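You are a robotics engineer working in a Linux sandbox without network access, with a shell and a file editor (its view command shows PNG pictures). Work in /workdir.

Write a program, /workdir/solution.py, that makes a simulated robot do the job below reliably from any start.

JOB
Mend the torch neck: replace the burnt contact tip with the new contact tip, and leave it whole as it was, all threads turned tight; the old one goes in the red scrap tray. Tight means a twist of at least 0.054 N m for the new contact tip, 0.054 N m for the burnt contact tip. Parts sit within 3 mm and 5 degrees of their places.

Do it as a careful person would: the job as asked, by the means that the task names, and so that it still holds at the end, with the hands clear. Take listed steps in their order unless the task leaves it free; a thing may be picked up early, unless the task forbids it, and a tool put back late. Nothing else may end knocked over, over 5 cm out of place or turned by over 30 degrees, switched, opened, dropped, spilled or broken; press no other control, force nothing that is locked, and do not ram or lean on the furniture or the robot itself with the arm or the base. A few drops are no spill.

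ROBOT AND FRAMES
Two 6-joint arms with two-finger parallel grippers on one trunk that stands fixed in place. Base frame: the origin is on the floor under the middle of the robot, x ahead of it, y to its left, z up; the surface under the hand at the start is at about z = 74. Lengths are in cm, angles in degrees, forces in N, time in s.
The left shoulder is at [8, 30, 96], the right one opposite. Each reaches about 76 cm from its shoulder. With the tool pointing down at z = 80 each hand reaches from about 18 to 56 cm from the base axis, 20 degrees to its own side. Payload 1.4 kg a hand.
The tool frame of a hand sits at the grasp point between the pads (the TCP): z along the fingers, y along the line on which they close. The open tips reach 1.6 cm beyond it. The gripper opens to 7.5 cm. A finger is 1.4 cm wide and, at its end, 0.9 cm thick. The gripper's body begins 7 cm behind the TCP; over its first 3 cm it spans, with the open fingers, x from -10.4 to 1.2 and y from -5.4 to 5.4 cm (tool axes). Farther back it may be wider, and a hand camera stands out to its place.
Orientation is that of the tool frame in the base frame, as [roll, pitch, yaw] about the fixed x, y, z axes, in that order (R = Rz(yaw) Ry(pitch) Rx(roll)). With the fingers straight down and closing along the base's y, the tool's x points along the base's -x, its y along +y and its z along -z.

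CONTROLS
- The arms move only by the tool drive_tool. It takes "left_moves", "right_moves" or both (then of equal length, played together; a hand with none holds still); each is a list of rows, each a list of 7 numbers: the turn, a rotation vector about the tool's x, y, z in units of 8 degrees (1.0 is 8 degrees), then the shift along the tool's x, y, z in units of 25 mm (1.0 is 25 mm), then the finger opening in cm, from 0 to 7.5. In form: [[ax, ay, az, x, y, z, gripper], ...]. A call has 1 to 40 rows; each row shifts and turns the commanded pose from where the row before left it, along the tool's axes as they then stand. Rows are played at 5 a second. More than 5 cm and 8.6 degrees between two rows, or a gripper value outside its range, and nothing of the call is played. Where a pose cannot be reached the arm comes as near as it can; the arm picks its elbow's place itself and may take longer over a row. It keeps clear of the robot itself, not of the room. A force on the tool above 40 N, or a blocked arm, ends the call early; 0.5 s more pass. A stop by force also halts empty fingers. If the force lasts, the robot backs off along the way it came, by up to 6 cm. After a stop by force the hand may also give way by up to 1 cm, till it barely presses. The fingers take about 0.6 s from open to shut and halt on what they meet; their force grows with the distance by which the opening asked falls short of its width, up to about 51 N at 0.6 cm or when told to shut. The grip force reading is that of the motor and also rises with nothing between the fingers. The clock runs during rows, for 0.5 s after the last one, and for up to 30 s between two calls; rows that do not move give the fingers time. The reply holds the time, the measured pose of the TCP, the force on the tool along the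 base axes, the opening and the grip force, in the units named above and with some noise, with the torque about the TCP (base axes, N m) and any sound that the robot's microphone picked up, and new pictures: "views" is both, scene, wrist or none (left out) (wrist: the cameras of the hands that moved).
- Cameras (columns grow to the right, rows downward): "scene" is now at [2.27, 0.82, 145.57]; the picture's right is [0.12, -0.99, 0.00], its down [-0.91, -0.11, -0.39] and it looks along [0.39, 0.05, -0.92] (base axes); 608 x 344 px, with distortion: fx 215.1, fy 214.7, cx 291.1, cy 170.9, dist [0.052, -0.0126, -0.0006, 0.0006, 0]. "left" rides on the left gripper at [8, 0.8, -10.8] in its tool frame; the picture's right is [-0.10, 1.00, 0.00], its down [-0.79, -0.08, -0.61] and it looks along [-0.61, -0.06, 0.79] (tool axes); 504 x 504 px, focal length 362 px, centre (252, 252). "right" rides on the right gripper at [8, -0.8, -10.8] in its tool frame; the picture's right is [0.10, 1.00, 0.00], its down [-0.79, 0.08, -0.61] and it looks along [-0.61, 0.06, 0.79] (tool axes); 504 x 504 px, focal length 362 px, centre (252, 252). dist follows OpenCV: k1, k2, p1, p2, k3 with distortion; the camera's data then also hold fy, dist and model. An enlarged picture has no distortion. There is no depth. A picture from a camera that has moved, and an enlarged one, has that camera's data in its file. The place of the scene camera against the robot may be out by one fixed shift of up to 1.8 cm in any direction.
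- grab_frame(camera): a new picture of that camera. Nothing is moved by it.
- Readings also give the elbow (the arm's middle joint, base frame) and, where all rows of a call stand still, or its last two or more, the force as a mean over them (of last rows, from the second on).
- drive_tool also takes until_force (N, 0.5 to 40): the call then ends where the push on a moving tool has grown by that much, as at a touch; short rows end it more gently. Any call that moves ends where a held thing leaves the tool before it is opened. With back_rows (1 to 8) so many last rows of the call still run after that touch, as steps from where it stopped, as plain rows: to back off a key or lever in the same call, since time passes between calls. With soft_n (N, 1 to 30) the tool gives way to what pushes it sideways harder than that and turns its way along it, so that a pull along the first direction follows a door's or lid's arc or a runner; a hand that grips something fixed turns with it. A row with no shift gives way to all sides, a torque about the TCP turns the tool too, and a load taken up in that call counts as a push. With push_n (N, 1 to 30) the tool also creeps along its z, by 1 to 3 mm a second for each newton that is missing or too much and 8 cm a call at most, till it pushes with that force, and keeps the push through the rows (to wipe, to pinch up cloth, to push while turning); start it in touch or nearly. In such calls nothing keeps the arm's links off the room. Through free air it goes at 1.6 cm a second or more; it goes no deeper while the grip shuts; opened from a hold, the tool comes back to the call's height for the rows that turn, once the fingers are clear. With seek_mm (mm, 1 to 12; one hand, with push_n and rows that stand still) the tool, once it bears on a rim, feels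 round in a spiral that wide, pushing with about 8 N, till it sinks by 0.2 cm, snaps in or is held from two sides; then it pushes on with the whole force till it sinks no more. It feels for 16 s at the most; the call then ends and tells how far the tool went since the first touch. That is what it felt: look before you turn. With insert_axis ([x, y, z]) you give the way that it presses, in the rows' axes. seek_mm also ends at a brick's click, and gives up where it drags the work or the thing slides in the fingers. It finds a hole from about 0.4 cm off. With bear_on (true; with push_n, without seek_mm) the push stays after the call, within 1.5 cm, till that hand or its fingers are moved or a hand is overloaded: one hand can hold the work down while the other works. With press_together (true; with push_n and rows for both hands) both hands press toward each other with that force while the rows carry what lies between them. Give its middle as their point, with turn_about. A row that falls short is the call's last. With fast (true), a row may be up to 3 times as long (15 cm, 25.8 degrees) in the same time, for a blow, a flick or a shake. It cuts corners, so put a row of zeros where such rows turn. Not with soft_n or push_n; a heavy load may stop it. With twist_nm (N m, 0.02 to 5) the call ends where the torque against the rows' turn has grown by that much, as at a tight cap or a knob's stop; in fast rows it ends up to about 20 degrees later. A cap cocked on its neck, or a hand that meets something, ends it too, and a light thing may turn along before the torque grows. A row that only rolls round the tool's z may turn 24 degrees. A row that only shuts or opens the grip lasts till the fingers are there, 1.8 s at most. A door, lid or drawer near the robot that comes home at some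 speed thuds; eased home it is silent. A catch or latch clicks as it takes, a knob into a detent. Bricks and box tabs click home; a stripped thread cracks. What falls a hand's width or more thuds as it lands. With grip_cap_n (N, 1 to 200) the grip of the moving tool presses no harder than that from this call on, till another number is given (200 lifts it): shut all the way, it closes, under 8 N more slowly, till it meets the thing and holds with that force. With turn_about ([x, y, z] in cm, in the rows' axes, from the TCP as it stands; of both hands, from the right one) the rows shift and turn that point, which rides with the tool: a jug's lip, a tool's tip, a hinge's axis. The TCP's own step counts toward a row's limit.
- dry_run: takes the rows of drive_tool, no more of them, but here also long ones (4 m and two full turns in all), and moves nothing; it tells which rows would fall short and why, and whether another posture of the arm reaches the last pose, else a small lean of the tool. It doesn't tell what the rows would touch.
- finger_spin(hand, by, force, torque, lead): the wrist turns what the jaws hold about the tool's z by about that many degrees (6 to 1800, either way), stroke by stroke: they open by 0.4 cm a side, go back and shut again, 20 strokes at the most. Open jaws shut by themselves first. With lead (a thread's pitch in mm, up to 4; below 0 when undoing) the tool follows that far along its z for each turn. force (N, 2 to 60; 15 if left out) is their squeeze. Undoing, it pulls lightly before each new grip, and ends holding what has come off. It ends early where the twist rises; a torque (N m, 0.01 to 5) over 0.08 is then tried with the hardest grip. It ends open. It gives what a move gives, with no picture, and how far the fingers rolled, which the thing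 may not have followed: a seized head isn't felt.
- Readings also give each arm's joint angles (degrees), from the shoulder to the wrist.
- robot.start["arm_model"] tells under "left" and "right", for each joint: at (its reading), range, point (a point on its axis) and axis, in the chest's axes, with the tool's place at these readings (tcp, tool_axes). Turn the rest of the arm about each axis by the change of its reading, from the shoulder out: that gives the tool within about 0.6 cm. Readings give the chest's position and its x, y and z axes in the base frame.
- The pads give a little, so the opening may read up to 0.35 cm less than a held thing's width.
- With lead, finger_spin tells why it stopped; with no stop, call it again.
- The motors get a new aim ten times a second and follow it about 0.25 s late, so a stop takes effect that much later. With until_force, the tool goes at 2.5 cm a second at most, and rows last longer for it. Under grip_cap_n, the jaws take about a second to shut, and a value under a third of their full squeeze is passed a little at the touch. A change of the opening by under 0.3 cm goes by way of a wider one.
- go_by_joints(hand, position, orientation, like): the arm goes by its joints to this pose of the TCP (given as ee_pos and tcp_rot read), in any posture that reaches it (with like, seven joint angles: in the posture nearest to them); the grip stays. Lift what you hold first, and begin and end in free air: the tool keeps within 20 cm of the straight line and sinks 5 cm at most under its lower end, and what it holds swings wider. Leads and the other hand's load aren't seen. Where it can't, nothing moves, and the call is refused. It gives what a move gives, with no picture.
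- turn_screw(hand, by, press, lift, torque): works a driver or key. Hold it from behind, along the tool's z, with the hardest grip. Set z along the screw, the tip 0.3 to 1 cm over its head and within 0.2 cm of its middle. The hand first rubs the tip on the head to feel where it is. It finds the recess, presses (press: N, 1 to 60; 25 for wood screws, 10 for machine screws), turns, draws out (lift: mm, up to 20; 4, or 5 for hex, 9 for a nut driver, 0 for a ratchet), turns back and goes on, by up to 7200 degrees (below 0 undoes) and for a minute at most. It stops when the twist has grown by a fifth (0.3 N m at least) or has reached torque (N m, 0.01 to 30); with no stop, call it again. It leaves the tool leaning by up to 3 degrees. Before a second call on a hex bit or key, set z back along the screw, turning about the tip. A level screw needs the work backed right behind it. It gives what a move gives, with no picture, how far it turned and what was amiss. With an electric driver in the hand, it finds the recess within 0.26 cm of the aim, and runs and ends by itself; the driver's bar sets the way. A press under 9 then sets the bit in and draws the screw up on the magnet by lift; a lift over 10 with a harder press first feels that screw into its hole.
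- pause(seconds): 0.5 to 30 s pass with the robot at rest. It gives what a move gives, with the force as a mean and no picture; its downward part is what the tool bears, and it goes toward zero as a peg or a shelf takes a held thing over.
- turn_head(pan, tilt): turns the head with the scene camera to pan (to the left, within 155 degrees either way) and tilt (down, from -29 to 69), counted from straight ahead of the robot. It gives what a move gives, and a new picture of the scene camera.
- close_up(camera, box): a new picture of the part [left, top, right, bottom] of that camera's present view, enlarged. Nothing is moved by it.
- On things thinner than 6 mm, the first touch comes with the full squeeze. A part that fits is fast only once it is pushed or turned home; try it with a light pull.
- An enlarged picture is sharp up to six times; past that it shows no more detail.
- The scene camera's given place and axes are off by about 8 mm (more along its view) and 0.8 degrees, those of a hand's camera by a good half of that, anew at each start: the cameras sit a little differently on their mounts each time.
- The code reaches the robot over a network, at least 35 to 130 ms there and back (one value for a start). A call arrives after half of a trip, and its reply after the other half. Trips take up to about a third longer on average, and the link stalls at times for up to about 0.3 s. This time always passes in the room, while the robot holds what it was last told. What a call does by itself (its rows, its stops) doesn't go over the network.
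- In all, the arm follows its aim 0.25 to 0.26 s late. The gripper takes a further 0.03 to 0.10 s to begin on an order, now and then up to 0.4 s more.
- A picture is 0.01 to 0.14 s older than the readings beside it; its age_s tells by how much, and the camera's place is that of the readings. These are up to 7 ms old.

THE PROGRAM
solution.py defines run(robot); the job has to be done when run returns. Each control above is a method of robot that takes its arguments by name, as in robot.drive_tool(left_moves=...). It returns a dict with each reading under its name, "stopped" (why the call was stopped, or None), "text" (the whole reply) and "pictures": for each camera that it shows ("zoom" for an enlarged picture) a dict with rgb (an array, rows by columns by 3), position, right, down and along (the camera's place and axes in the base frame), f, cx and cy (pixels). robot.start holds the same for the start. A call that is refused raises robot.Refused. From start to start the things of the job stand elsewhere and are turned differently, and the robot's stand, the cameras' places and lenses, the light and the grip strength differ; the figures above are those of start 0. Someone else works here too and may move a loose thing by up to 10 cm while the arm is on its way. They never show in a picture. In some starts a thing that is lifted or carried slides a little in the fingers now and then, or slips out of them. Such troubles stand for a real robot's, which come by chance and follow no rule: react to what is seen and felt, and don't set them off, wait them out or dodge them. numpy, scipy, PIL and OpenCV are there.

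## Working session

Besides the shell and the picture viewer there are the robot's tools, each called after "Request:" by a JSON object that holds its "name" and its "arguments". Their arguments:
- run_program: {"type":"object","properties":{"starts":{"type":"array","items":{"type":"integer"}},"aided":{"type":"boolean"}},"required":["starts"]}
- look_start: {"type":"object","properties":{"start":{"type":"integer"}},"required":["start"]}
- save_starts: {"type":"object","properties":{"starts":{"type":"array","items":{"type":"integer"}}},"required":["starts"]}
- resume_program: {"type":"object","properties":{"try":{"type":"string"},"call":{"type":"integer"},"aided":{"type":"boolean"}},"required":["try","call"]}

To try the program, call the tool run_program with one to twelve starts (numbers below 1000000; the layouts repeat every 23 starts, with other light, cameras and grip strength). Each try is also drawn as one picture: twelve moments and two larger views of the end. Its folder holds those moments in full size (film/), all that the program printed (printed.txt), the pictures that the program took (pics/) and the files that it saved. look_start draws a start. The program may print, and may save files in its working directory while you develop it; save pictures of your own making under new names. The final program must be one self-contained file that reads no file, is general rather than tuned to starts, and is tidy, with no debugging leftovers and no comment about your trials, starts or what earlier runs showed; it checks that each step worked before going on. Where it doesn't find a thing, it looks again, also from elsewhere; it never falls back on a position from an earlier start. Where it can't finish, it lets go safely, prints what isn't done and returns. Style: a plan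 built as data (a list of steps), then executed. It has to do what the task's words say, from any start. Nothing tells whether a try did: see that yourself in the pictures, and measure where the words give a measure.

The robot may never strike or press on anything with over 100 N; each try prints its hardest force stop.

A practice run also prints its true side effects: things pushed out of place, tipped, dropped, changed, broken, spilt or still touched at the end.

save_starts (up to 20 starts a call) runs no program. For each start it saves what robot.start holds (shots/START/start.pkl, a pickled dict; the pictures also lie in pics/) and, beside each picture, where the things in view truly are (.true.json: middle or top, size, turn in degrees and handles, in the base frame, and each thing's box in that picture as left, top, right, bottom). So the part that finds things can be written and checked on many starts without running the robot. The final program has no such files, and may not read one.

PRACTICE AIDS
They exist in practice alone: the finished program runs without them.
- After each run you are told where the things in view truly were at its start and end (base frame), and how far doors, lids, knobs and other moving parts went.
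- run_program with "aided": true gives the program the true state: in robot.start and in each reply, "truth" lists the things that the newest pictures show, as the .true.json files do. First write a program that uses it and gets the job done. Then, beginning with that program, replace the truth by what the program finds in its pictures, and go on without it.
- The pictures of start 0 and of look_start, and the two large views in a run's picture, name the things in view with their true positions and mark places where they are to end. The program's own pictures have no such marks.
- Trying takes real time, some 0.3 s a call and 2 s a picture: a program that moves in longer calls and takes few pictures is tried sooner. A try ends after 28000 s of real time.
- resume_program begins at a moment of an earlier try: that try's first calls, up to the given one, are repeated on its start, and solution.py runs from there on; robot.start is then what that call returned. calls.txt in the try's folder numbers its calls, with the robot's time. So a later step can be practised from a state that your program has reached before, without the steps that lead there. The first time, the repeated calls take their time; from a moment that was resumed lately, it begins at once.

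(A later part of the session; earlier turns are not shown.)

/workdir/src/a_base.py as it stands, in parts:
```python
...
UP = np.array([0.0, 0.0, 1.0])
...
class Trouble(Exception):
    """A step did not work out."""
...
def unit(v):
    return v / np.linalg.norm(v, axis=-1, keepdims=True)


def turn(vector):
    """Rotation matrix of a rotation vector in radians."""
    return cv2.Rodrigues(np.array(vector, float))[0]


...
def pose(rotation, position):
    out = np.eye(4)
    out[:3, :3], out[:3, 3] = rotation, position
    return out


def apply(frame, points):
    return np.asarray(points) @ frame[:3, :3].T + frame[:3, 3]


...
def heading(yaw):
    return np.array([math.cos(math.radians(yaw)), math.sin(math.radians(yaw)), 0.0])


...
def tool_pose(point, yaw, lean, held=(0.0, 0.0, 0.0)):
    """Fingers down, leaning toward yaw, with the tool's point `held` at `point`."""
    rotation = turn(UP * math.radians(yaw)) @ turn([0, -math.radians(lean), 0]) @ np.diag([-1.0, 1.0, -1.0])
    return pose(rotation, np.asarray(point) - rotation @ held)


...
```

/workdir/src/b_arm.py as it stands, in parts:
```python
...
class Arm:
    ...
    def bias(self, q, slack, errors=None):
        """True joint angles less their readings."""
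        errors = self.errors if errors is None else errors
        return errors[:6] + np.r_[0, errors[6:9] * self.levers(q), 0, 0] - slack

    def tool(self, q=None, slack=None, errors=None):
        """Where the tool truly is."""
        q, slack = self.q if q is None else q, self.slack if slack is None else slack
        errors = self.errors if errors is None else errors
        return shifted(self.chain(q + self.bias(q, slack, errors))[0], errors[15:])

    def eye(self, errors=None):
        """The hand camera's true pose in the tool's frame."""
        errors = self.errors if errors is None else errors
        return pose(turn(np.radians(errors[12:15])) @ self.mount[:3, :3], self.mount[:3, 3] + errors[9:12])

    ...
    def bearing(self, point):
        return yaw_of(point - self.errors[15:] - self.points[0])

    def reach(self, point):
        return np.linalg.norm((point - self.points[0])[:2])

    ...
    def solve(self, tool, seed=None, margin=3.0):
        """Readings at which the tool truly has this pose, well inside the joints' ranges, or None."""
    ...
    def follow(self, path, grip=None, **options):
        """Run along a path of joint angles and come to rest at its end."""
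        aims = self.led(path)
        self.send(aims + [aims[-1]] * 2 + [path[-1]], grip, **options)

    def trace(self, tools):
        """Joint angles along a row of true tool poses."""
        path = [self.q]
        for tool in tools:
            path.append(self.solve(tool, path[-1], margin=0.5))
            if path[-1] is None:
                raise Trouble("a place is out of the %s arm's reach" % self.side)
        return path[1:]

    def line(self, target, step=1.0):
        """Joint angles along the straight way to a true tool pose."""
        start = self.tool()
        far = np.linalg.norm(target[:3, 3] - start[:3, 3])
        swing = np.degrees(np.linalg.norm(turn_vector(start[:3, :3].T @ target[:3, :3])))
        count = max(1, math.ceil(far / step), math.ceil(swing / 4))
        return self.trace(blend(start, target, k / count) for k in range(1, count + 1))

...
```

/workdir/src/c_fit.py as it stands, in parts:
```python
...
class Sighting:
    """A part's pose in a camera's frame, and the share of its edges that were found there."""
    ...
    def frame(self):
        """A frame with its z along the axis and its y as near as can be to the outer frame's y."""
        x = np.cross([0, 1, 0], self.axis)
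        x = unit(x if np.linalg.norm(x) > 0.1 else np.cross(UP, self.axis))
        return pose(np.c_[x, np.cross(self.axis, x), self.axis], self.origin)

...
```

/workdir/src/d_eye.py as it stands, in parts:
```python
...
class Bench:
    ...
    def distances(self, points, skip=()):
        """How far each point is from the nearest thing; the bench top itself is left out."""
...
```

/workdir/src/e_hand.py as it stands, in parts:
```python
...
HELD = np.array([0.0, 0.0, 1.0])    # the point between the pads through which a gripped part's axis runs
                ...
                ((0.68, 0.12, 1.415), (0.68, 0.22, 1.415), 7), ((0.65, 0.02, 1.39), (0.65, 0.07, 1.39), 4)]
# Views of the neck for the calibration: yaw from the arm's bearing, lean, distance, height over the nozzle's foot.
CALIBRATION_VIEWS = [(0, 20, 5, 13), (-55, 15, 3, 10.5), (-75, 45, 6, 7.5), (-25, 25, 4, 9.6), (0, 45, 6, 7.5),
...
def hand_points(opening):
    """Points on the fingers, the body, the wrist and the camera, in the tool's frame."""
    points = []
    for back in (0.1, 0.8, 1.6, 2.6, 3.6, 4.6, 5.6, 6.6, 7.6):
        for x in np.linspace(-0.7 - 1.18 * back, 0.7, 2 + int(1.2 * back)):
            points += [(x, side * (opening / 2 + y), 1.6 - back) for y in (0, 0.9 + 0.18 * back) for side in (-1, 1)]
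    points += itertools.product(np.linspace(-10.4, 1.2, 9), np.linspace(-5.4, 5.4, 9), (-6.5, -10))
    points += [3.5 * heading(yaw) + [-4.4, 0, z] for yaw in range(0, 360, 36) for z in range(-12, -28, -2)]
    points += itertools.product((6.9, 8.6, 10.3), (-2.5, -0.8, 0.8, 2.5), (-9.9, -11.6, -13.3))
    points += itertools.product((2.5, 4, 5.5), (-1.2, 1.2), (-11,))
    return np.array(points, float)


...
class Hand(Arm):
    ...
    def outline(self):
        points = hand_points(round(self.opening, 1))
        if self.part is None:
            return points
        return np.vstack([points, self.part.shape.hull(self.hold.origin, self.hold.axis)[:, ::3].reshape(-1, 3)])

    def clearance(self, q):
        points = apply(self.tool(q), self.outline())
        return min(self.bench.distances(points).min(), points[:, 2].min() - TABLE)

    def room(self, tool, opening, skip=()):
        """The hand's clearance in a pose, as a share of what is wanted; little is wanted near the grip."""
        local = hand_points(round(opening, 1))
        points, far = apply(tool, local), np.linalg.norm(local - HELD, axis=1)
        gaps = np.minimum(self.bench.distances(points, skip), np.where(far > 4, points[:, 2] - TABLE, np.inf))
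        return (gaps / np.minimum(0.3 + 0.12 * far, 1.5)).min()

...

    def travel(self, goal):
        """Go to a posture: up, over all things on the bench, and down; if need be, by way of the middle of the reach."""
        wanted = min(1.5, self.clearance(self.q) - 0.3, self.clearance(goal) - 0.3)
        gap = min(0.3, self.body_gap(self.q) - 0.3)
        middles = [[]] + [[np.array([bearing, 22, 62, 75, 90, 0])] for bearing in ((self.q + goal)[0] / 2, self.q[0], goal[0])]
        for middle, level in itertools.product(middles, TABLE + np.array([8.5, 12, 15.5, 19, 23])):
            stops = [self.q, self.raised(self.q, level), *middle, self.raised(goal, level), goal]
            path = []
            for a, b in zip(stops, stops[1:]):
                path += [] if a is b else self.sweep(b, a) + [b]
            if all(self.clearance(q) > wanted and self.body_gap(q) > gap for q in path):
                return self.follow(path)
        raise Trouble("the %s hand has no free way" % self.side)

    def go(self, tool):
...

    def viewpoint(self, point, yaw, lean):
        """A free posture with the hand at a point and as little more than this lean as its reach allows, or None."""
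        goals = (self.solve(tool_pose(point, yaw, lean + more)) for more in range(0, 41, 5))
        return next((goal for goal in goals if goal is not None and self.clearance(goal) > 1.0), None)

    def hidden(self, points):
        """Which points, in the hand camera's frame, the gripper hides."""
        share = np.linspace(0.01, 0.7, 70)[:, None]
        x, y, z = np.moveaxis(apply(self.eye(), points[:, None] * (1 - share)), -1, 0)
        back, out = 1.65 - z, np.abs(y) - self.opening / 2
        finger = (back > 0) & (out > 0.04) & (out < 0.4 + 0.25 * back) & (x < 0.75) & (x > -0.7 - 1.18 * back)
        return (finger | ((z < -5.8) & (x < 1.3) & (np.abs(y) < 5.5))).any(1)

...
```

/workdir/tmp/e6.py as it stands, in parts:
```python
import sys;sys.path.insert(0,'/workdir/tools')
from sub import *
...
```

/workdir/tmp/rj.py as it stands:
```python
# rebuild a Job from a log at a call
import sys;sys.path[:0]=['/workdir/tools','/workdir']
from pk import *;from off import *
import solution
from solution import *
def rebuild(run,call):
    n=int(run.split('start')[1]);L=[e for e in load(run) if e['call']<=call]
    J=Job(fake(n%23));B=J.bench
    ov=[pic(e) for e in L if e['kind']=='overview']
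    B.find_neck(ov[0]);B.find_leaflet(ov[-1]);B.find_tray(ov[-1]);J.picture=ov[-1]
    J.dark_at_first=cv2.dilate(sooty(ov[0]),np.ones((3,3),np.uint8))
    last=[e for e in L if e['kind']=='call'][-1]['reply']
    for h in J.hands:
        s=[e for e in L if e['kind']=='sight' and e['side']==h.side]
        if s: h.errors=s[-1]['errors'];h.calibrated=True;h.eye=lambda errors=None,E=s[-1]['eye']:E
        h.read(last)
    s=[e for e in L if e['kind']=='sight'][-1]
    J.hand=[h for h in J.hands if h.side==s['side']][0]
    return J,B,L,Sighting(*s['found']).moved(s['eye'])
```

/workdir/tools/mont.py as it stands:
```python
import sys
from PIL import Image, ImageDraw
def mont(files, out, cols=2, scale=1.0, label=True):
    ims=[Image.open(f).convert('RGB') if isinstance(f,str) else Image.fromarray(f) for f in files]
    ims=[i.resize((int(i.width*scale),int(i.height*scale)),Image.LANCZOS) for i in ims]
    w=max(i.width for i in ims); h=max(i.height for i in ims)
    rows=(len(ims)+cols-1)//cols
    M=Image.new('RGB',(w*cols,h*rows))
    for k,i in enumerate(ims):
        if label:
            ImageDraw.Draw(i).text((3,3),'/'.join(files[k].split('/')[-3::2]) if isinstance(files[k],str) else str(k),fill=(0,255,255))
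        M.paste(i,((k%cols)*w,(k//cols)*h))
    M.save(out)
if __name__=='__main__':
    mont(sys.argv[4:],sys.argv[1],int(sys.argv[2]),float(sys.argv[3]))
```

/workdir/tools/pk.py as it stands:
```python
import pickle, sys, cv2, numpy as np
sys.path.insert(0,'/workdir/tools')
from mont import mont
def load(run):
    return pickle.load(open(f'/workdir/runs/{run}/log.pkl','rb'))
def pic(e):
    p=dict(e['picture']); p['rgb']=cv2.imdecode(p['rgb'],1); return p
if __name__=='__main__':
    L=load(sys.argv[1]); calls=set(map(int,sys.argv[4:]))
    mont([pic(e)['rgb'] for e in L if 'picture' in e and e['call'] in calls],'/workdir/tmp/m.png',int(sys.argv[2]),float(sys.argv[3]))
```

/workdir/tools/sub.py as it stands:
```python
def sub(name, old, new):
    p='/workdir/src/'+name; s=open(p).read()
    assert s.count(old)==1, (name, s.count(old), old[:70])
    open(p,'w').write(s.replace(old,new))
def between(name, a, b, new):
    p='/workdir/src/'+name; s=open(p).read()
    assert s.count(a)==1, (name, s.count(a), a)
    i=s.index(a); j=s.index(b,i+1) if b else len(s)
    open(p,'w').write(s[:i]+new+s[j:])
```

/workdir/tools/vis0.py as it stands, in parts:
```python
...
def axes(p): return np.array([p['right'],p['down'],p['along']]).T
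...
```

View /workdir/tmp/m.png

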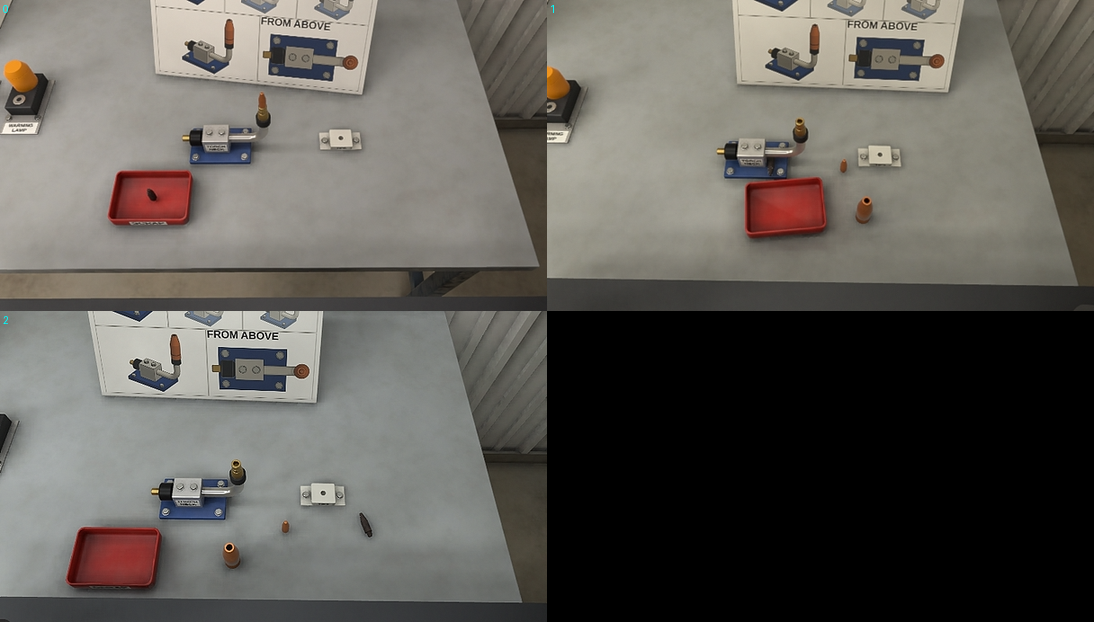

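```bash
cd /workdir; grep -E "^#38[3-9]|^#39[0-7]|HOOK" runs/034_start18/log.txt | cut -c1-260; tail -12 runs/034_start18/printed.txt | cut -c1-250; echo; grep -E "^#21[7-9]|^#22[0-9]|^#23" runs/034_start11/log.txt | grep -v survey| cut -c1-220; grep -B3 -A3 "forearm" runs/034_start13/log.txt | cut -c1-330
```

```text
HOOK plan nozzle 1
#383   TRUE gas nozzle [36.2, 0.5, 83.9] tilt 1 yaw -116.0
#384 t825 sight NOZZLE q0.92 s0.94 room [34.67  0.49 80.54] [ 1.  -0.1] tool [0.4  0.01 3.27] [-14.    0.1]
#385   TRUE gas nozzle [29.6, 9.0, 75.3] tilt 90 yaw 20.0
#385 !! drive_tool None ['heard: thud']
#386   TRUE gas nozzle [14.3, 11.9, 5.8] tilt 90 yaw 164.0
#386 !! drive_tool None ['heard: thud, thud']
HOOK dropped nozzle 15 17 [43.04  2.61 96.08]
#386 t832 TROUBLE what=the nozzle slipped out of the fingers
#395 t844 sight NOZZLE q0.26 s0.32 room [45.79  0.16 80.65] [ 1.6 -3.8] tool [-3.03 -0.26 15.92] [-18.   -2.1]
#397 t851 overview
#397 t851 tray tray=[33.25 21.   90.  ] score=0.7891197800636292
#397 t851 survey name=nozzle likely=[]
#397 t851 STEP name=push the nozzle back on
Trouble: the nozzle slipped out of the fingers
Trouble: the nozzle is not to be seen
Trouble: the nozzle is not to be seen
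Trouble: the nozzle is not to be seen
Trouble: the nozzle is not to be seen
Trouble: the nozzle is not to be seen
Trouble: the nozzle is not to be seen
Trouble: the nozzle is not to be seen
Trouble: the nozzle is not to be seen
Trouble: the nozzle is not to be seen
Not done: push the nozzle back on

#217 t464 overview
#217 t464 tray tray=[24.75 25.5  90.  ] score=0.8338983654975891
#222 t478 sight TIP q0.34 s0.84 room [ 33.21 -13.9   75.84] [-55.2 -15.1] tool [-6.2   0.93  7.48] [-50.5 -26.8]
#222 t478 sight TIP q0.50 s0.81 room [ 28.49 -15.5   74.84] [55.3 14.4] tool [-10.73  -1.15   8.46] [50.1 27.5]
#222 t478 sight TIP q0.12 s0.55 room [ 30.11 -15.61  71.58] [-0.4  0.6] tool [-9.65  0.04 11.72] [ 0.3 -0.6]
#222 t478 TROUBLE what=the left hand has no free way
#226 t493 overview
#226 t493 tray tray=[24.75 25.5  90.  ] score=0.831482470035553
#226 t493 STEP name=put the burnt tip in the scrap tray
#227 t493 overview
#227 t493 tray tray=[24.75 25.5  90.  ] score=0.8319252133369446
#231 t510 TROUBLE what=the left hand has no free way
#235 t522 overview
#235 t522 tray tray=[24.75 25.5  90.  ] score=0.833397388458252
#235 t522 STEP name=put the burnt tip in the scrap tray
#236 t522 overview
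#236 t522 tray tray=[24.75 25.5  90.  ] score=0.8330991864204407
#480 t1013 sight NOZZLE q0.86 s0.94 room [26.27 -2.38 75.36] [ 30.3 -48.7] tool [-10.46   4.08   8.36] [ 13.9 -55.6]
#480 t1013 grip name=nozzle hand=right yaw=-105 lean=-15 held=75 cost=5.32
#484 t1025 sight NOZZLE q0.81 s0.92 room [26.19 -2.24 75.31] [ 30.7 -48.4] tool [2.27 0.63 9.26] [-55.3   0.3]
#486 !! drive_tool None ['the right forearm leant on something, up to 16 N']
#487 t1029 sight NOZZLE q0.81 s0.97 room [26.33 -2.27 75.27] [ 30.5 -48.5] tool [2.49 0.35 5.51] [-55.4   0.6]
#488 !! drive_tool None ['the right forearm leant on something, up to 39 N', 'hardest press of base, trunk or arm so far: 39 N']
#489 t1033 sight NOZZLE q0.81 s0.96 room [26.15 -2.25 75.08] [ 30.7 -48.4] tool [ 2.57 -0.76  5.03] [-55.4   2.2]
#490 !! go_by_joints None ['the right forearm leant on something, up to 36 N', 'hardest press of base, trunk or arm so far: 39 N']
#491 !! drive_tool stopped in row 4 (right hand): the arm was blocked (forearm on something outside); the commanded pose is now the measured one ['the right forearm leant on something, up to 41 N', 'hardest press of base, trunk or arm so far: 41 N', 'stops so far: 1', 'stopped in row 4 (right hand): the arm was blocked (forearm 
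#491 t1036 TROUBLE what=the right arm stopped: stopped in row 4 (right hand): the arm was blocked (forearm on something outside); the commanded pose is now the measured one
#492 !! pause None ['the right forearm leant on something, up to 10 N', 'hardest press of base, trunk or arm so far: 41 N', 'stops so far: 1']
#493 !! go_by_joints None ['the right forearm leant on something, up to 8 N', 'hardest press of base, trunk or arm so far: 41 N', 'stops so far: 1']
#494 !! go_by_joints None ['the right forearm leant on something, up to 7 N', 'hardest press of base, trunk or arm so far: 41 N', 'stops so far: 1']
#495 !! drive_tool None ['the right forearm leant on something, up to 6 N', 'hardest press of base, trunk or arm so far: 41 N', 'stops so far: 1']
#496 !! drive_tool None ['the right forearm leant on something, up to 5 N', 'hardest press of base, trunk or arm so far: 41 N', 'stops so far: 1']
#497 !! drive_tool None ['hardest press of base, trunk or arm so far: 41 N', 'stops so far: 1']
#498 t1048 overview
#498 t1048 tray tray=[29.5 10.5 90. ] score=0.7081371545791626
--
#508 !! go_by_joints None ['hardest press of base, trunk or arm so far: 41 N', 'stops so far: 1']
#509 !! drive_tool None ['hardest press of base, trunk or arm so far: 41 N', 'stops so far: 1']
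#510 t1076 sight NOZZLE q0.84 s0.97 room [26.42 -2.45 75.28] [ 30.3 -48.6] tool [2.14 0.49 5.34] [-50.7   0.1]
#511 !! drive_tool None ['the right forearm leant on something, up to 7 N', 'hardest press of base, trunk or arm so far: 41 N', 'stops so far: 1']
#512 t1079 sight NOZZLE q0.81 s0.98 room [26.34 -2.27 75.31] [ 30.6 -48.5] tool [2.56 0.55 2.3 ] [-50.9   0.9]
#513 !! go_by_joints None ['the right forearm leant on something, up to 4 N', 'hardest press of base, trunk or arm so far: 41 N', 'stops so far: 1']
#514 !! drive_tool None ['the right forearm leant on something, up to 6 N', 'hardest press of base, trunk or arm so far: 41 N', 'stops so far: 1']
#515 !! drive_tool None ['the right forearm leant on something, up to 6 N', 'hardest press of base, trunk or arm so far: 41 N', 'stops so far: 1']
#516 !! drive_tool None ['the right forearm leant on something, up to 6 N', 'hardest press of base, trunk or arm so far: 41 N', 'stops so far: 1']
#517 !! drive_tool None ['the right forearm leant on something, up to 6 N', 'hardest press of base, trunk or arm so far: 41 N', 'stops so far: 1']
#517 t1087 settle miss=[ 0.36  0.43 -0.03  0.3  -1.26  1.68] tries=3
#518 t1087 sight NOZZLE q0.80 s0.97 room [26.34 -2.24 75.31] [ 30.6 -48.4] tool [2.45 0.38 2.32] [-50.7   1.7]
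#519 !! go_by_joints None ['the right forearm leant on something, up to 5 N', 'hardest press of base, trunk or arm so far: 41 N', 'stops so far: 1']
#520 !! drive_tool None ['the right forearm leant on something, up to 6 N', 'hardest press of base, trunk or arm so far: 41 N', 'stops so far: 1']
#521 !! drive_tool None ['the right forearm leant on something, up to 5 N', 'hardest press of base, trunk or arm so far: 41 N', 'stops so far: 1']
#522 !! drive_tool None ['the right forearm leant on something, up to 6 N', 'hardest press of base, trunk or arm so far: 41 N', 'stops so far: 1']
#523 !! drive_tool None ['the right forearm leant on something, up to 6 N', 'hardest press of base, trunk or arm so far: 41 N', 'stops so far: 1']
#523 t1094 settle miss=[ 0.32  0.28 -0.02 -0.35 -0.75  1.71] tries=3
#524 t1094 sight NOZZLE q0.80 s0.98 room [26.31 -2.24 75.3 ] [ 30.6 -48.4] tool [2.39 0.18 2.3 ] [-50.5   1.7]
#525 !! go_by_joints None ['the right forearm leant on something, up to 5 N', 'hardest press of base, trunk or arm so far: 41 N', 'stops so far: 1']
#526 !! drive_tool None ['the right forearm leant on something, up to 7 N', 'hardest press of base, trunk or arm so far: 41 N', 'stops so far: 1']
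#527 !! drive_tool None ['the right forearm leant on something, up to 6 N', 'hardest press of base, trunk or arm so far: 41 N', 'stops so far: 1']
#528 !! drive_tool None ['the right forearm leant on something, up to 5 N', 'hardest press of base, trunk or arm so far: 41 N', 'stops so far: 1']
#529 !! drive_tool None ['the right forearm leant on something, up to 6 N', 'hardest press of base, trunk or arm so far: 41 N', 'stops so far: 1']
#529 t1101 settle miss=[ 0.33  0.16  0.01 -0.58 -0.38  1.77] tries=3
#530 !! drive_tool None ['hardest press of base, trunk or arm so far: 41 N', 'stops so far: 1']
#531   TRUE gas nozzle [28.3, -5.3, 75.2] tilt 90 yaw -149.0
```

View /workdir/runs/034_start18/film/09_954s.png

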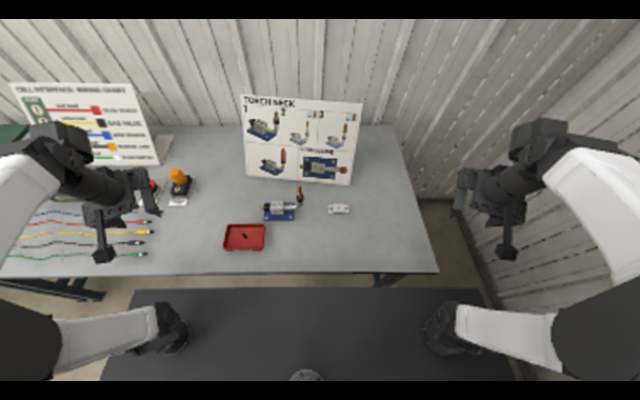

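```bash
cd /workdir; grep -l "forearm\|leant" runs/*/log.txt | head -20; cat > tmp/f1.py <<'E'
import sys;sys.path.insert(0,'/workdir/tmp')
from rj import *
for c in (484,486,488,491,511,516):
    J,B,L,_=rebuild('034_start13',c);h=J.hand;T=h.tool()
    print(c,h.side,'q',h.q.round(0),'tcp',T[:3,3],'neck',B.neck,'elbow',h.reply['right_elbow'])
    # joints
    R,s=np.eye(3),np.zeros(3);P=[]
    q=h.q+h.bias(h.q,h.slack)
    for j in range(6):
        a,p=R@h.axes[j],R@h.points[j]+s;P.append(p+h.errors[15:])
        st=turn(a*math.radians(q[j]-h.zero[j]));R,s=st@R,p+st@(s-p)
    print('   joints',np.array(P)[2:].round(1).tolist())
    print('   neck top in tool',apply(np.linalg.inv(T),[B.neck+6.6*UP,B.neck+3*UP,B.neck]).round(1).tolist())
    B.new.place=Sighting(B.neck+2.4*UP,UP)
    pts=hand_points(round(h.opening,1));d=B.distances(apply(T,pts));print('   min',d.min().round(2),pts[d.argmin()])
print(apply(np.linalg.inv(h.home),h.points).round(2), h.axes@h.home[:3,:3])
E
python3 tmp/f1.py; ls runs/034_start13/film
```

```text
runs/032_start0/log.txt
runs/032_start7/log.txt
runs/034_start13/log.txt
484 right q [ 30.  23. 116.  45.  73.  87.] tcp [28.38 -6.55 83.67] neck [39.5  -8.29 84.4 ] elbow [16.8, -23.84, 120.26]
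   joints [[15.3, -24.1, 120.2], [33.3, -13.6, 106.0], [36.6, -11.8, 98.4], [32.6, -13.0, 95.1]]
   neck top in tool [[-5.1, 8.4, -9.2], [-6.0, 8.5, -5.7], [-6.8, 8.5, -2.8]]
   min 2.43 [-6.05  5.4  -6.5 ]
486 right q [ 32.  28. 118.  37.  74.  89.] tcp [28.09 -5.67 79.95] neck [39.5  -8.29 84.4 ] elbow [18.15, -22.29, 119.45]
   joints [[16.9, -22.7, 119.2], [32.8, -12.8, 102.3], [36.1, -10.8, 94.8], [32.2, -12.1, 91.5]]
   neck top in tool [[-5.0, 8.2, -12.9], [-6.0, 8.2, -9.4], [-6.7, 8.3, -6.5]]
   min 1.65 [-7.5  5.4 -6.5]
488 right q [ 32.  28. 120.  32.  73.  91.] tcp [28.61 -5.2  79.28] neck [39.5  -8.29 84.4 ] elbow [18.41, -22.56, 119.1]
   joints [[17.0, -22.6, 119.1], [32.3, -13.0, 101.6], [35.9, -10.7, 94.3], [32.2, -12.0, 90.8]]
   neck top in tool [[-4.9, 8.2, -13.2], [-5.8, 8.1, -9.7], [-6.6, 8.0, -6.9]]
   min 1.37 [-6.05  5.4  -6.5 ]
491 right q [ 32.  28. 120.  32.  74.  90.] tcp [28.61 -5.31 79.56] neck [39.5  -8.29 84.4 ] elbow [18.16, -22.36, 119.61]
   joints [[16.8, -22.7, 119.2], [32.3, -13.1, 101.9], [35.9, -10.8, 94.6], [32.2, -12.1, 91.1]]
   neck top in tool [[-4.9, 8.2, -12.9], [-5.8, 8.1, -9.4], [-6.6, 8.0, -6.5]]
   min 1.38 [-6.05  5.4  -6.5 ]
511 right q [ 27.  39. 120.  28.  61.  84.] tcp [27.61 -5.4  76.15] neck [39.5  -8.29 84.4 ] elbow [22.64, -21.83, 116.73]
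   joints [[21.0, -21.9, 116.5], [34.3, -15.1, 96.2], [37.4, -13.5, 88.5], [33.0, -13.9, 85.7]]
   neck top in tool [[-0.6, 8.4, -17.3], [-2.3, 8.4, -14.1], [-3.7, 8.5, -11.5]]
   min 1.84 [ -4.6   5.4 -10. ]
516 right q [ 27.  39. 120.  27.  60.  85.] tcp [27.68 -5.23 76.21] neck [39.5  -8.29 84.4 ] elbow [22.64, -21.83, 116.73]
   joints [[21.0, -21.8, 116.5], [34.2, -15.1, 96.1], [37.4, -13.4, 88.5], [33.0, -13.8, 85.6]]
   neck top in tool [[-0.5, 8.3, -17.3], [-2.2, 8.4, -14.1], [-3.6, 8.4, -11.5]]
   min 1.81 [ -4.6   5.4 -10. ]
[[ 33.62   0.61  -3.74]
 [ 31.62   0.56  -7.82]
 [ 19.73   0.25 -31.39]
 [ -4.4   -0.04 -24.03]
 [ -8.35  -0.05 -16.63]
 [ -4.4    0.   -13.1 ]] [[-0.   -0.01 -1.  ]
 [-0.01  1.   -0.01]
 [-0.01  1.   -0.01]
 [-0.01  1.   -0.01]
 [ 1.    0.01  0.  ]
 [ 0.   -0.    1.  ]]
00_0s.png
01_30s.png
02_86s.png
03_138s.png
04_193s.png
05_316s.png
06_436s.png
07_668s.png
08_785s.png
09_922s.png
10_1138s.png
11_1297s.png
```

```bash
cd /workdir; for r in 032_start0 032_start7; do grep -E "leant|HOOK|grip name|drag name" runs/$r/log.txt | cut -c1-170 | head -14; done; grep -h "hardest press" runs/0[23]*/log.txt | sed 's/.*hardest press/hardest press/' | cut -c1-60 | sort | uniq -c | sort -rn | head
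```

```text
HOOK plan new tip 0
#44 t71 grip name=nozzle hand=right yaw=-15 lean=15 held=15 cost=1.29
#70 !! drive_tool None ['the right forearm leant on something, up to 16 N']
#71 !! go_by_joints None ['the right forearm leant on something, up to 11 N']
#72 !! drive_tool None ['the right forearm leant on something, up to 7 N']
#73 !! drive_tool None ['the right forearm leant on something, up to 4 N']
#214 t445 grip name=new tip hand=right yaw=0 lean=15 held=14 cost=0.59
HOOK dropped new tip 7 14 [ 49.14 -10.69  90.5 ]
#245 t506 grip name=nozzle hand=right yaw=0 lean=30 held=30 cost=0.6
#280 t580 grip name=nozzle hand=right yaw=0 lean=15 held=15 cost=0.0
#315 t656 grip name=nozzle hand=right yaw=15 lean=15 held=15 cost=0.05
#350 t731 grip name=nozzle hand=right yaw=0 lean=15 held=15 cost=0.0
#388 t812 grip name=nozzle hand=right yaw=0 lean=15 held=15 cost=0.0
#414 t865 grip name=nozzle hand=right yaw=-1 lean=0 held=90 cost=6.34
HOOK plan nozzle 1
#44 t68 grip name=nozzle hand=right yaw=0 lean=22 held=22 cost=1.26
#65 t103 grip name=new tip fallback=right yaw=15 lean=15
#218 t438 grip name=new tip hand=right yaw=15 lean=15 held=15 cost=0.05
#375 t801 grip name=nozzle hand=right yaw=15 lean=30 held=30 cost=0.65
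HOOK dropped nozzle 12 17 [36.21 -6.13 96.28]
#403 t853 grip name=nozzle hand=right yaw=16 lean=40 held=-50 cost=3.66
#528 !! drive_tool None ['the right forearm leant on something, up to 9 N']
#529 !! drive_tool None ['the right forearm leant on something, up to 8 N']
#530 !! go_by_joints None ['the right forearm leant on something, up to 4 N']
#532 !! drive_tool None ['the right forearm leant on something, up to 6 N']
    126 hardest press of base, trunk or arm so far: 41 N', 'stops so
      2 hardest press of base, trunk or arm so far: 39 N']
```

```bash
cd /workdir; grep -E "^#(6[4-9]|7[0-4]) " runs/032_start0/log.txt | cut -c1-200; cat > tmp/f1.py <<'E'
import sys;sys.path.insert(0,'/workdir/tmp')
from rj import *
def joints(h,q):
    R,s=np.eye(3),np.zeros(3);P=[];A=[]
    q=q+h.bias(q,h.slack)
    for j in range(6):
        a,p=R@h.axes[j],R@h.points[j]+s;P.append(p+h.errors[15:]);A.append(a)
        st=turn(a*math.radians(q[j]-h.zero[j]));R,s=st@R,p+st@(s-p)
    return np.array(P),np.array(A)
for run,cs in (('032_start0',(69,70,71,73,74)),('032_start7',(527,528,530,532)),('034_start13',(484,486,491,511,516))):
  for c in cs:
    J,B,L,_=rebuild(run,c);h=J.hand;T=h.tool()
    P,A=joints(h,h.q)
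    F=pose(np.c_[A[4],A[3],np.cross(A[4],A[3])],P[4])
    print(run,c,h.side,'q',h.q.round(0),'tcp',T[:3,3],'neck',B.neck)
    print('   neck axis in wrist frame',apply(np.linalg.inv(F),[B.neck+6.6*UP,B.neck+3*UP,B.neck]).round(1).tolist(),'j4',apply(np.linalg.inv(F),P[3]).round(1),'j6',apply(np.linalg.inv(F),P[5]).round(1),'elbow',apply(np.linalg.inv(F),P[2]).round(1))
E
python3 tmp/f1.py
```

```text
#64   TRUE gas nozzle [44.7, -8.1, 96.0] tilt 1 yaw -90.0
#65 t109 sight NOZZLE q0.91 s0.90 room [45.48 -9.59 92.45] [0.9 0.6] tool [0.4  0.03 3.34] [-14.1  -0.4]
#65 t109 put_down point=[ 39.31 -14.23  74.  ] yaw=-90 lean=14 bare=6.0
#66   TRUE gas nozzle [38.2, -12.9, 80.7] tilt 1 yaw -167.0
#67 t116 sight NOZZLE q0.90 s0.93 room [ 38.96 -14.13  77.27] [0.9 0.4] tool [0.43 0.   3.47] [-14.3  -0. ]
#69   TRUE gas nozzle [38.2, -13.1, 77.8] tilt 1 yaw -168.0
#70   TRUE gas nozzle [38.6, -12.9, 77.6] tilt 0 yaw -167.0
#70 !! drive_tool None ['the right forearm leant on something, up to 16 N']
#70 t122 down rest=[0.12 0.15 0.09] force=[0.6 0.2 1.4]
#71 !! go_by_joints None ['the right forearm leant on something, up to 11 N']
#72   TRUE gas nozzle [38.5, -12.9, 77.4] tilt 0 yaw -167.0
#72 !! drive_tool None ['the right forearm leant on something, up to 7 N']
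#73 !! drive_tool None ['the right forearm leant on something, up to 4 N']
#73 t128 STEP name=unscrew the burnt tip
032_start0 69 right q [ 28.  36. 105.  42. 104.  88.] tcp [ 38.98 -14.04  77.85] neck [45.78 -9.53 84.4 ]
   neck axis in wrist frame [[-4.0, 1.0, 3.9], [-4.0, 1.0, 7.5], [-4.1, 1.0, 10.5]] j4 [ 3.9 -0.  -7.4] j6 [ 4.  -0.9  3.4] elbow [ 24.5  -0.  -22.1]
032_start0 70 right q [ 28.  36. 105.  40. 104.  88.] tcp [ 39.33 -13.87  77.56] neck [45.78 -9.53 84.4 ]
   neck axis in wrist frame [[-3.8, 1.1, 3.8], [-3.8, 1.1, 7.4], [-3.8, 1.1, 10.4]] j4 [ 3.9 -0.  -7.4] j6 [ 4.  -0.9  3.4] elbow [ 23.9  -0.  -22.8]
032_start0 71 right q [ 28.  36. 105.  40. 104.  88.] tcp [ 39.25 -13.85  77.6 ] neck [45.78 -9.53 84.4 ]
   neck axis in wrist frame [[-3.9, 1.0, 3.8], [-3.9, 1.0, 7.4], [-3.9, 1.0, 10.4]] j4 [ 3.9 -0.  -7.4] j6 [ 4.  -0.9  3.4] elbow [ 24.   -0.  -22.7]
032_start0 73 right q [ 30.  30. 102.  50. 104.  89.] tcp [ 38.7  -12.9   82.49] neck [45.78 -9.53 84.4 ]
   neck axis in wrist frame [[-4.0, -0.3, 8.6], [-4.0, -0.3, 12.2], [-4.0, -0.3, 15.2]] j4 [ 3.9 -0.  -7.4] j6 [ 4.  -0.9  3.4] elbow [ 26.3  -0.  -19. ]
032_start0 74 right q [ 30.  30. 102.  50. 104.  89.] tcp [ 38.71 -12.92  82.48] neck [45.78 -9.53 84.4 ]
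   neck axis in wrist frame [[-4.0, -0.3, 8.6], [-4.0, -0.3, 12.2], [-4.0, -0.3, 15.2]] j4 [ 3.9 -0.  -7.4] j6 [ 4.  -0.9  3.4] elbow [ 26.3  -0.  -19. ]
032_start7 527 right q [ 43.  31. 113.  32.  49. -84.] tcp [26.92 -0.65 79.12] neck [39.26 -3.08 84.4 ]
   neck axis in wrist frame [[-3.5, -2.8, 3.9], [-3.4, -2.8, 7.5], [-3.3, -2.8, 10.5]] j4 [ 3.9 -0.  -7.4] j6 [4.  2.3 2.7] elbow [ 22.5   0.  -24.5]
032_start7 528 right q [ 43.  33. 115.  26.  48. -84.] tcp [27.19  0.31 77.53] neck [39.26 -3.08 84.4 ]
   neck axis in wrist frame [[-3.2, -3.2, 2.5], [-2.9, -3.2, 6.1], [-2.7, -3.2, 9.1]] j4 [ 3.9 -0.  -7.4] j6 [4.  2.3 2.7] elbow [ 20.6   0.  -26.4]
032_start7 530 right q [ 44.  35. 115.  20.  49. -83.] tcp [27.77  1.1  76.12] neck [39.26 -3.08 84.4 ]
   neck axis in wrist frame [[-2.8, -3.6, 1.5], [-2.4, -3.6, 5.0], [-2.0, -3.6, 8.0]] j4 [ 3.9 -0.  -7.4] j6 [4.  2.3 2.7] elbow [ 18.8   0.  -27.8]
032_start7 532 right q [ 39.  30. 112.  33.  47. -90.] tcp [29.61 -1.26 80.22] neck [39.26 -3.08 84.4 ]
   neck axis in wrist frame [[-3.1, 0.2, 5.0], [-3.0, 0.2, 8.6], [-2.8, 0.2, 11.6]] j4 [ 3.9 -0.  -7.4] j6 [4.  2.3 2.7] elbow [ 22.8   0.  -24.2]
034_start13 484 right q [ 30.  23. 116.  45.  73.  87.] tcp [28.38 -6.55 83.67] neck [39.5  -8.29 84.4 ]
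   neck axis in wrist frame [[-4.5, 1.5, 7.3], [-4.6, 1.5, 10.9], [-4.6, 1.5, 13.9]] j4 [ 3.9  0.  -7.4] j6 [3.9 0.9 3.4] elbow [ 25.1   0.  -21.1]
034_start13 486 right q [ 32.  28. 118.  37.  74.  89.] tcp [28.09 -5.67 79.95] neck [39.5  -8.29 84.4 ]
   neck axis in wrist frame [[-4.2, 0.3, 3.8], [-4.3, 0.3, 7.4], [-4.3, 0.3, 10.4]] j4 [ 3.9  0.  -7.4] j6 [3.9 0.9 3.4] elbow [ 22.9   0.  -24.1]
034_start13 491 right q [ 32.  28. 120.  32.  74.  90.] tcp [28.61 -5.31 79.56] neck [39.5  -8.29 84.4 ]
   neck axis in wrist frame [[-4.2, 0.3, 3.8], [-4.1, 0.3, 7.4], [-4.0, 0.3, 10.4]] j4 [ 3.9  0.  -7.4] j6 [3.9 0.9 3.4] elbow [ 21.6   0.  -25.4]
034_start13 511 right q [ 27.  39. 120.  28.  61.  84.] tcp [27.61 -5.4  76.15] neck [39.5  -8.29 84.4 ]
   neck axis in wrist frame [[-4.1, 3.6, -2.7], [-4.3, 3.6, 0.9], [-4.5, 3.6, 3.9]] j4 [ 3.9  0.  -7.4] j6 [3.9 1.6 3.1] elbow [ 20.    0.  -26.9]
034_start13 516 right q [ 27.  39. 120.  27.  60.  85.] tcp [27.68 -5.23 76.21] neck [39.5  -8.29 84.4 ]
   neck axis in wrist frame [[-4.1, 3.6, -2.7], [-4.3, 3.6, 0.9], [-4.4, 3.6, 3.9]] j4 [ 3.9  0.  -7.4] j6 [3.9 1.7 3.1] elbow [ 19.9   0.  -27. ]
```

```bash
cd /workdir; for d in runs/0[23]*; do [ -f $d/log.txt ] || continue; if grep -q "left the tool\|slipped" $d/log.txt && ! grep -q "HOOK dropped" $d/log.txt; then echo "$d $(grep -E '^(Done|Not done)' $d/printed.txt | cut -c1-30) :: $(grep -B40 -m1 'left the tool' $d/log.txt | grep STEP | tail -1 | cut -c1-70) :: $(grep -c 'left the tool; the commanded pose is now the measured one \[' $d/log.txt)"; fi; done; ls -d runs/0[23]* | sed 's/_start.*//' | uniq -c
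```

```text
runs/027_start36 Not done: start the new tip in :: #34 t48 STEP name=take the nozzle off :: 1
runs/031_start34 Done: the new tip is tight, th :: #41 t58 STEP name=take the nozzle off :: 1
runs/031_start36 Done: the new tip is tight, th :: #361 t785 STEP name=push the nozzle back on :: 1
runs/032_start11 Not done: put the burnt tip in :: #182 t377 STEP name=put the burnt tip in the scrap tray :: 1
      1 runs/020
      1 runs/021
      1 runs/022
     12 runs/023
     11 runs/024
      1 runs/025
      4 runs/026
     12 runs/027
      1 runs/028
     12 runs/029
      2 runs/030
     12 runs/031
     12 runs/032
     12 runs/033
     12 runs/034
```

```bash
cd /workdir; grep -E "^#(21[2-9]|22[0-9]|23[0-2]|29[2-9]|30[0-9]|31[01]) " runs/034_start14/log.txt | grep -v "survey\|overview\|tray tray" | cut -c1-170; python3 - <<'E'
import sys;sys.path.insert(0,'tools')
from pk import *
L=load('034_start14')
seen=set();out=[]
for e in L:
    if e['kind']=='sight' and 211<e['call']<312 and e['call'] not in seen:
        seen.add(e['call']);out.append(pic(e)['rgb'])
print(sorted(seen))
mont(out[:8],'tmp/m.png',4,0.55)
E
```

```text
#214 t432 sight TIP q0.35 s0.42 room [39.92  8.13 72.74] [ 0.8 -0.5] tool [-10.6   -0.03  12.42] [-0.8  0.1]
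#219 t444 sight TIP q0.26 s0.54 room [38.12  8.56 74.91] [-0.4 -0.4] tool [-7.32 -0.17 11.08] [-4.5 -0.3]
#219 t444 sight TIP q0.24 s0.44 room [36.9   7.34 77.37] [42.1 38.8] tool [-5.82 -0.33  8.48] [-57.    2.7]
#219 t444 sight TIP q0.29 s0.41 room [40.02 10.29 76.91] [-40.3 -40.7] tool [-10.05  -0.06   9.32] [56.9 -5.3]
#226 t463 sight TIP q0.32 s0.51 room [37.75  8.26 68.94] [  6.6 -56.9] tool [-3.83  1.95 24.47] [-41.6 -39.4]
#226 t463 sight TIP q0.31 s0.51 room [38.4   4.   68.28] [-6.5 56.9] tool [-7.07 -0.9  25.12] [41.6 39.4]
#226 t463 sight TIP q0.25 s0.30 room [38.15  5.91 65.96] [-1.1 -0.1] tool [-5.65  0.4  27.45] [ 0.9 -0.6]
#229 t468 sight TIP q0.29 s0.59 room [41.36  3.45 69.03] [-2.2 -0.2] tool [ -5.16 -13.94  24.1 ] [ 2.5 -1.1]
#229 t468 sight TIP q0.47 s0.51 room [42.19 -0.36 66.74] [ 0.4 57.1] tool [ -7.31 -17.19  26.38] [19.9 53.6]
#229 t468 sight TIP q0.51 s0.51 room [41.51  5.33 69.72] [  0.9 -57.2] tool [ -4.63 -12.12  23.41] [-21.1 -53.2]
#232 t475 sight TIP q0.39 s0.64 room [38.5  8.6 75.1] [ 1.6 -1.1] tool [ 1.27 14.93 18.49] [-1.9  0.9]
#232 t475 sight TIP q0.85 s0.61 room [40.91  8.64 75.96] [-57.2  -1.4] tool [ 0.02 17.01 17.63] [ 29.1 -49.3]
#232 t475 STEP name=put the burnt tip in the scrap tray
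#297 t636 sight TIP q0.34 s0.43 room [39.21  1.61 74.73] [-0.  57.3] tool [-15.47   3.63  10.32] [ 53.5 -20.5]
#297 t636 sight TIP q0.29 s0.43 room [38.17  1.33 70.23] [ -5.2 -57.1] tool [-16.12   2.79  14.82] [-55.1  15.5]
#297 t636 sight TIP q0.21 s0.42 room [37.84 -1.21 68.17] [0.5 0. ] tool [-18.62   3.41  16.87] [ 0.4 -0.1]
#304 t657 sight TIP q0.41 s0.54 room [31.79 -8.25 72.5 ] [-2.6  1.2] tool [ 4.79 -5.8  20.64] [2.  2.3]
#304 t657 sight TIP q0.20 s0.19 room [33.67 -8.79 74.93] [-55.   16.1] tool [ 3.46 -7.22 18.2 ] [39.2 41.8]
#304 t657 sight TIP q0.12 s0.19 room [31.06 -6.65 74.36] [ 23.9 -52. ] tool [ 4.61 -4.05 18.78] [  5.8 -57. ]
#311 t671 sight TIP q0.39 s0.65 room [39.41  8.78 74.42] [ 0.5 -1.3] tool [ 0.68 15.97 18.82] [-1.1 -0.9]
#311 t671 sight TIP q0.85 s0.61 room [40.98  8.78 76.04] [-57.2  -1.4] tool [-0.14 17.28 17.18] [ 29.2 -49.3]
#311 t671 TROUBLE what=there is no way to grip the burnt tip where it is
[214, 219, 226, 229, 232, 237, 240, 243, 248, 253, 256, 259, 273, 276, 281, 284, 287, 290, 297, 304, 311]
```

View /workdir/tmp/m.png

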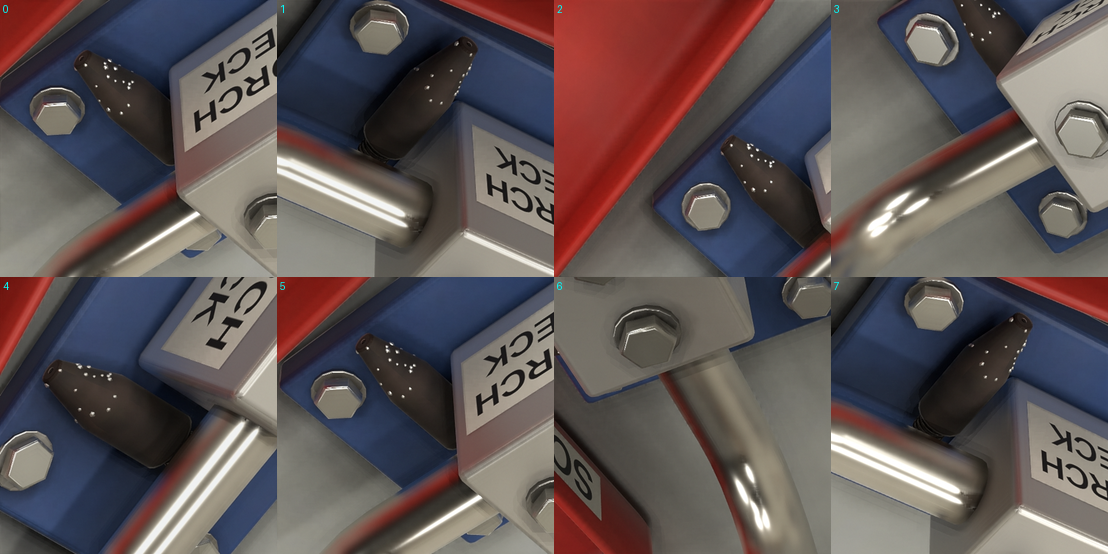

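```bash
cd /workdir; cp -r src bak/src_c6; cat tools/sub.py; cat > tmp/e1.py <<'E'
import sys;sys.path.insert(0,'/workdir/tools')
from sub import *
H,J='/workdir/src/e_hand.py','/workdir/src/f_job.py'
sub(H,'''# Views of the neck for the calibration''','''# The wrist's motors don't roll with the tool: their centre in the tool's frame, and points on them (ahead, aside, up).
WRIST_CENTRE = np.array([-4.4, 0.0, -16.6])
WRIST = np.array([(x, *(r * heading(yaw)[:2])) for yaw in range(0, 360, 24) for x, r in ((3, 3.6), (5, 3.6), (6.8, 3.6), (8.4, 3.6), (8.4, 1.5))]
                 + [4 * heading(yaw)[[0, 2, 1]] + (0, y, 7.4) for yaw in range(0, 360, 30) for y in (-3.5, 0, 3.5)])
# Views of the neck for the calibration''')
sub(H,'''for z in range(-12, -28, -2)]''','''for z in range(-12, -22, -2)]''')
sub(H,'''"""Points on the fingers, the body, the wrist and the camera, in the tool's frame."""''','''"""Points on the fingers, the gripper's body and the camera, in the tool's frame."""''')
sub(H,'''    def clearance(self, q):
        points = apply(self.tool(q), self.outline())
''','''    def wrist(self, tool):
        centre = apply(tool, WRIST_CENTRE)
        aside = heading(self.bearing(centre) + 90)
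        ahead = unit(np.cross(tool[:3, 2], aside))
        return centre + WRIST @ [ahead, aside, np.cross(ahead, aside)]

    def clearance(self, q):
        tool = self.tool(q)
        points = np.vstack([apply(tool, self.outline()), self.wrist(tool)])
''')
sub(H,'''        local = hand_points(round(opening, 1))
        points, far = apply(tool, local), np.linalg.norm(local - HELD, axis=1)
''','''        points = np.vstack([apply(tool, hand_points(round(opening, 1))), self.wrist(tool)])
        far = np.linalg.norm(points - apply(tool, HELD), axis=1)
''')
sub(H,'''    def travel(self, goal):
        """Go to a posture: up, over all things on the bench, and down; if need be, by way of the middle of the reach."""
''','''    def route(self, goal):
        """A free path to a posture, or None: up, over all things, and down; if need be, by way of the middle of the reach."""
''')
sub(H,'''                return self.follow(path)
        raise Trouble("the %s hand has no free way" % self.side)
''','''                return path
        return None

    def travel(self, goal):
        path = self.route(goal)
        if path is None:
            raise Trouble("the %s hand has no free way" % self.side)
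        self.follow(path)
''')
between(H,'''    def viewpoint(self''','''    def hidden(self''','''    def look_from(self, point, yaw, lean):
        """Bring the hand to a point, with as little more than this lean as its reach allows; whether it could be done."""
        goals = (self.solve(tool_pose(point, yaw, lean + more)) for more in range(0, 41, 5))
        goal = next((goal for goal in goals if goal is not None and self.clearance(goal) > 1.0), None)
        path = None if goal is None else self.route(goal)
        if path is not None:
            self.follow(path)
        return path is not None

''')
E
python3 tmp/e1.py; grep -n "viewpoint\|def look_from\|def hidden" src/*.py
```

```text
def sub(name, old, new):
    p='/workdir/src/'+name; s=open(p).read()
    assert s.count(old)==1, (name, s.count(old), old[:70])
    open(p,'w').write(s.replace(old,new))
def between(name, a, b, new):
    p='/workdir/src/'+name; s=open(p).read()
    assert s.count(a)==1, (name, s.count(a), a)
    i=s.index(a); j=s.index(b,i+1) if b else len(s)
    open(p,'w').write(s[:i]+new+s[j:])
src/e_hand.py:140:    def viewpoint(self, point, yaw, lean):
src/e_hand.py:145:    def hidden(self, points):
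src/e_hand.py:266:            goal = self.viewpoint(point, yaw, lean)
src/f_job.py:80:            goals = (hand.viewpoint(point + rise * UP - 9 * heading(yaw), yaw, 0) for rise in (9, 14, 19))
src/f_job.py:103:        goal = hand.viewpoint(bench.neck + 11 * UP - 4 * heading(yaw), yaw, 15)Traceback (most recent call last):
  File "/workdir/tmp/e1.py", line 4, in <module>
    sub(H,'''# Views of the neck for the calibration''','''# The wrist's motors don't roll with the tool: their centre in the tool's frame, and points on them (ahead, aside, up).
    ~~~^^^^^^^^^^^^^^^^^^^^^^^^^^^^^^^^^^^^^^^^^^^^^^^^^^^^^^^^^^^^^^^^^^^^^^^^^^^^^^^^^^^^^^^^^^^^^^^^^^^^^^^^^^^^^^^^^^^^^^^^^^^^^^^^^^^^^^^^^^^^^^^^^^^^^^^^^^^^^^^^^^^^^^^^^^^
    WRIST_CENTRE = np.array([-4.4, 0.0, -16.6])
    ^^^^^^^^^^^^^^^^^^^^^^^^^^^^^^^^^^^^^^^^^^^
    WRIST = np.array([(x, *(r * heading(yaw)[:2])) for yaw in range(0, 360, 24) for x, r in ((3, 3.6), (5, 3.6), (6.8, 3.6), (8.4, 3.6), (8.4, 1.5))]
    ^^^^^^^^^^^^^^^^^^^^^^^^^^^^^^^^^^^^^^^^^^^^^^^^^^^^^^^^^^^^^^^^^^^^^^^^^^^^^^^^^^^^^^^^^^^^^^^^^^^^^^^^^^^^^^^^^^^^^^^^^^^^^^^^^^^^^^^^^^^^^^^^^
                     + [4 * heading(yaw)[[0, 2, 1]] + (0, y, 7.4) for yaw in range(0, 360, 30) for y in (-3.5, 0, 3.5)])
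                     ^^^^^^^^^^^^^^^^^^^^^^^^^^^^^^^^^^^^^^^^^^^^^^^^^^^^^^^^^^^^^^^^^^^^^^^^^^^^^^^^^^^^^^^^^^^^^^^^^^^
    # Views of the neck for the calibration''')
    ^^^^^^^^^^^^^^^^^^^^^^^^^^^^^^^^^^^^^^^^^^^
  File "/workdir/tools/sub.py", line 2, in sub
    p='/workdir/src/'+name; s=open(p).read()
                              ~~~~^^^
FileNotFoundError: [Errno 2] No such file or directory: '/workdir/src//workdir/src/e_hand.py'
```

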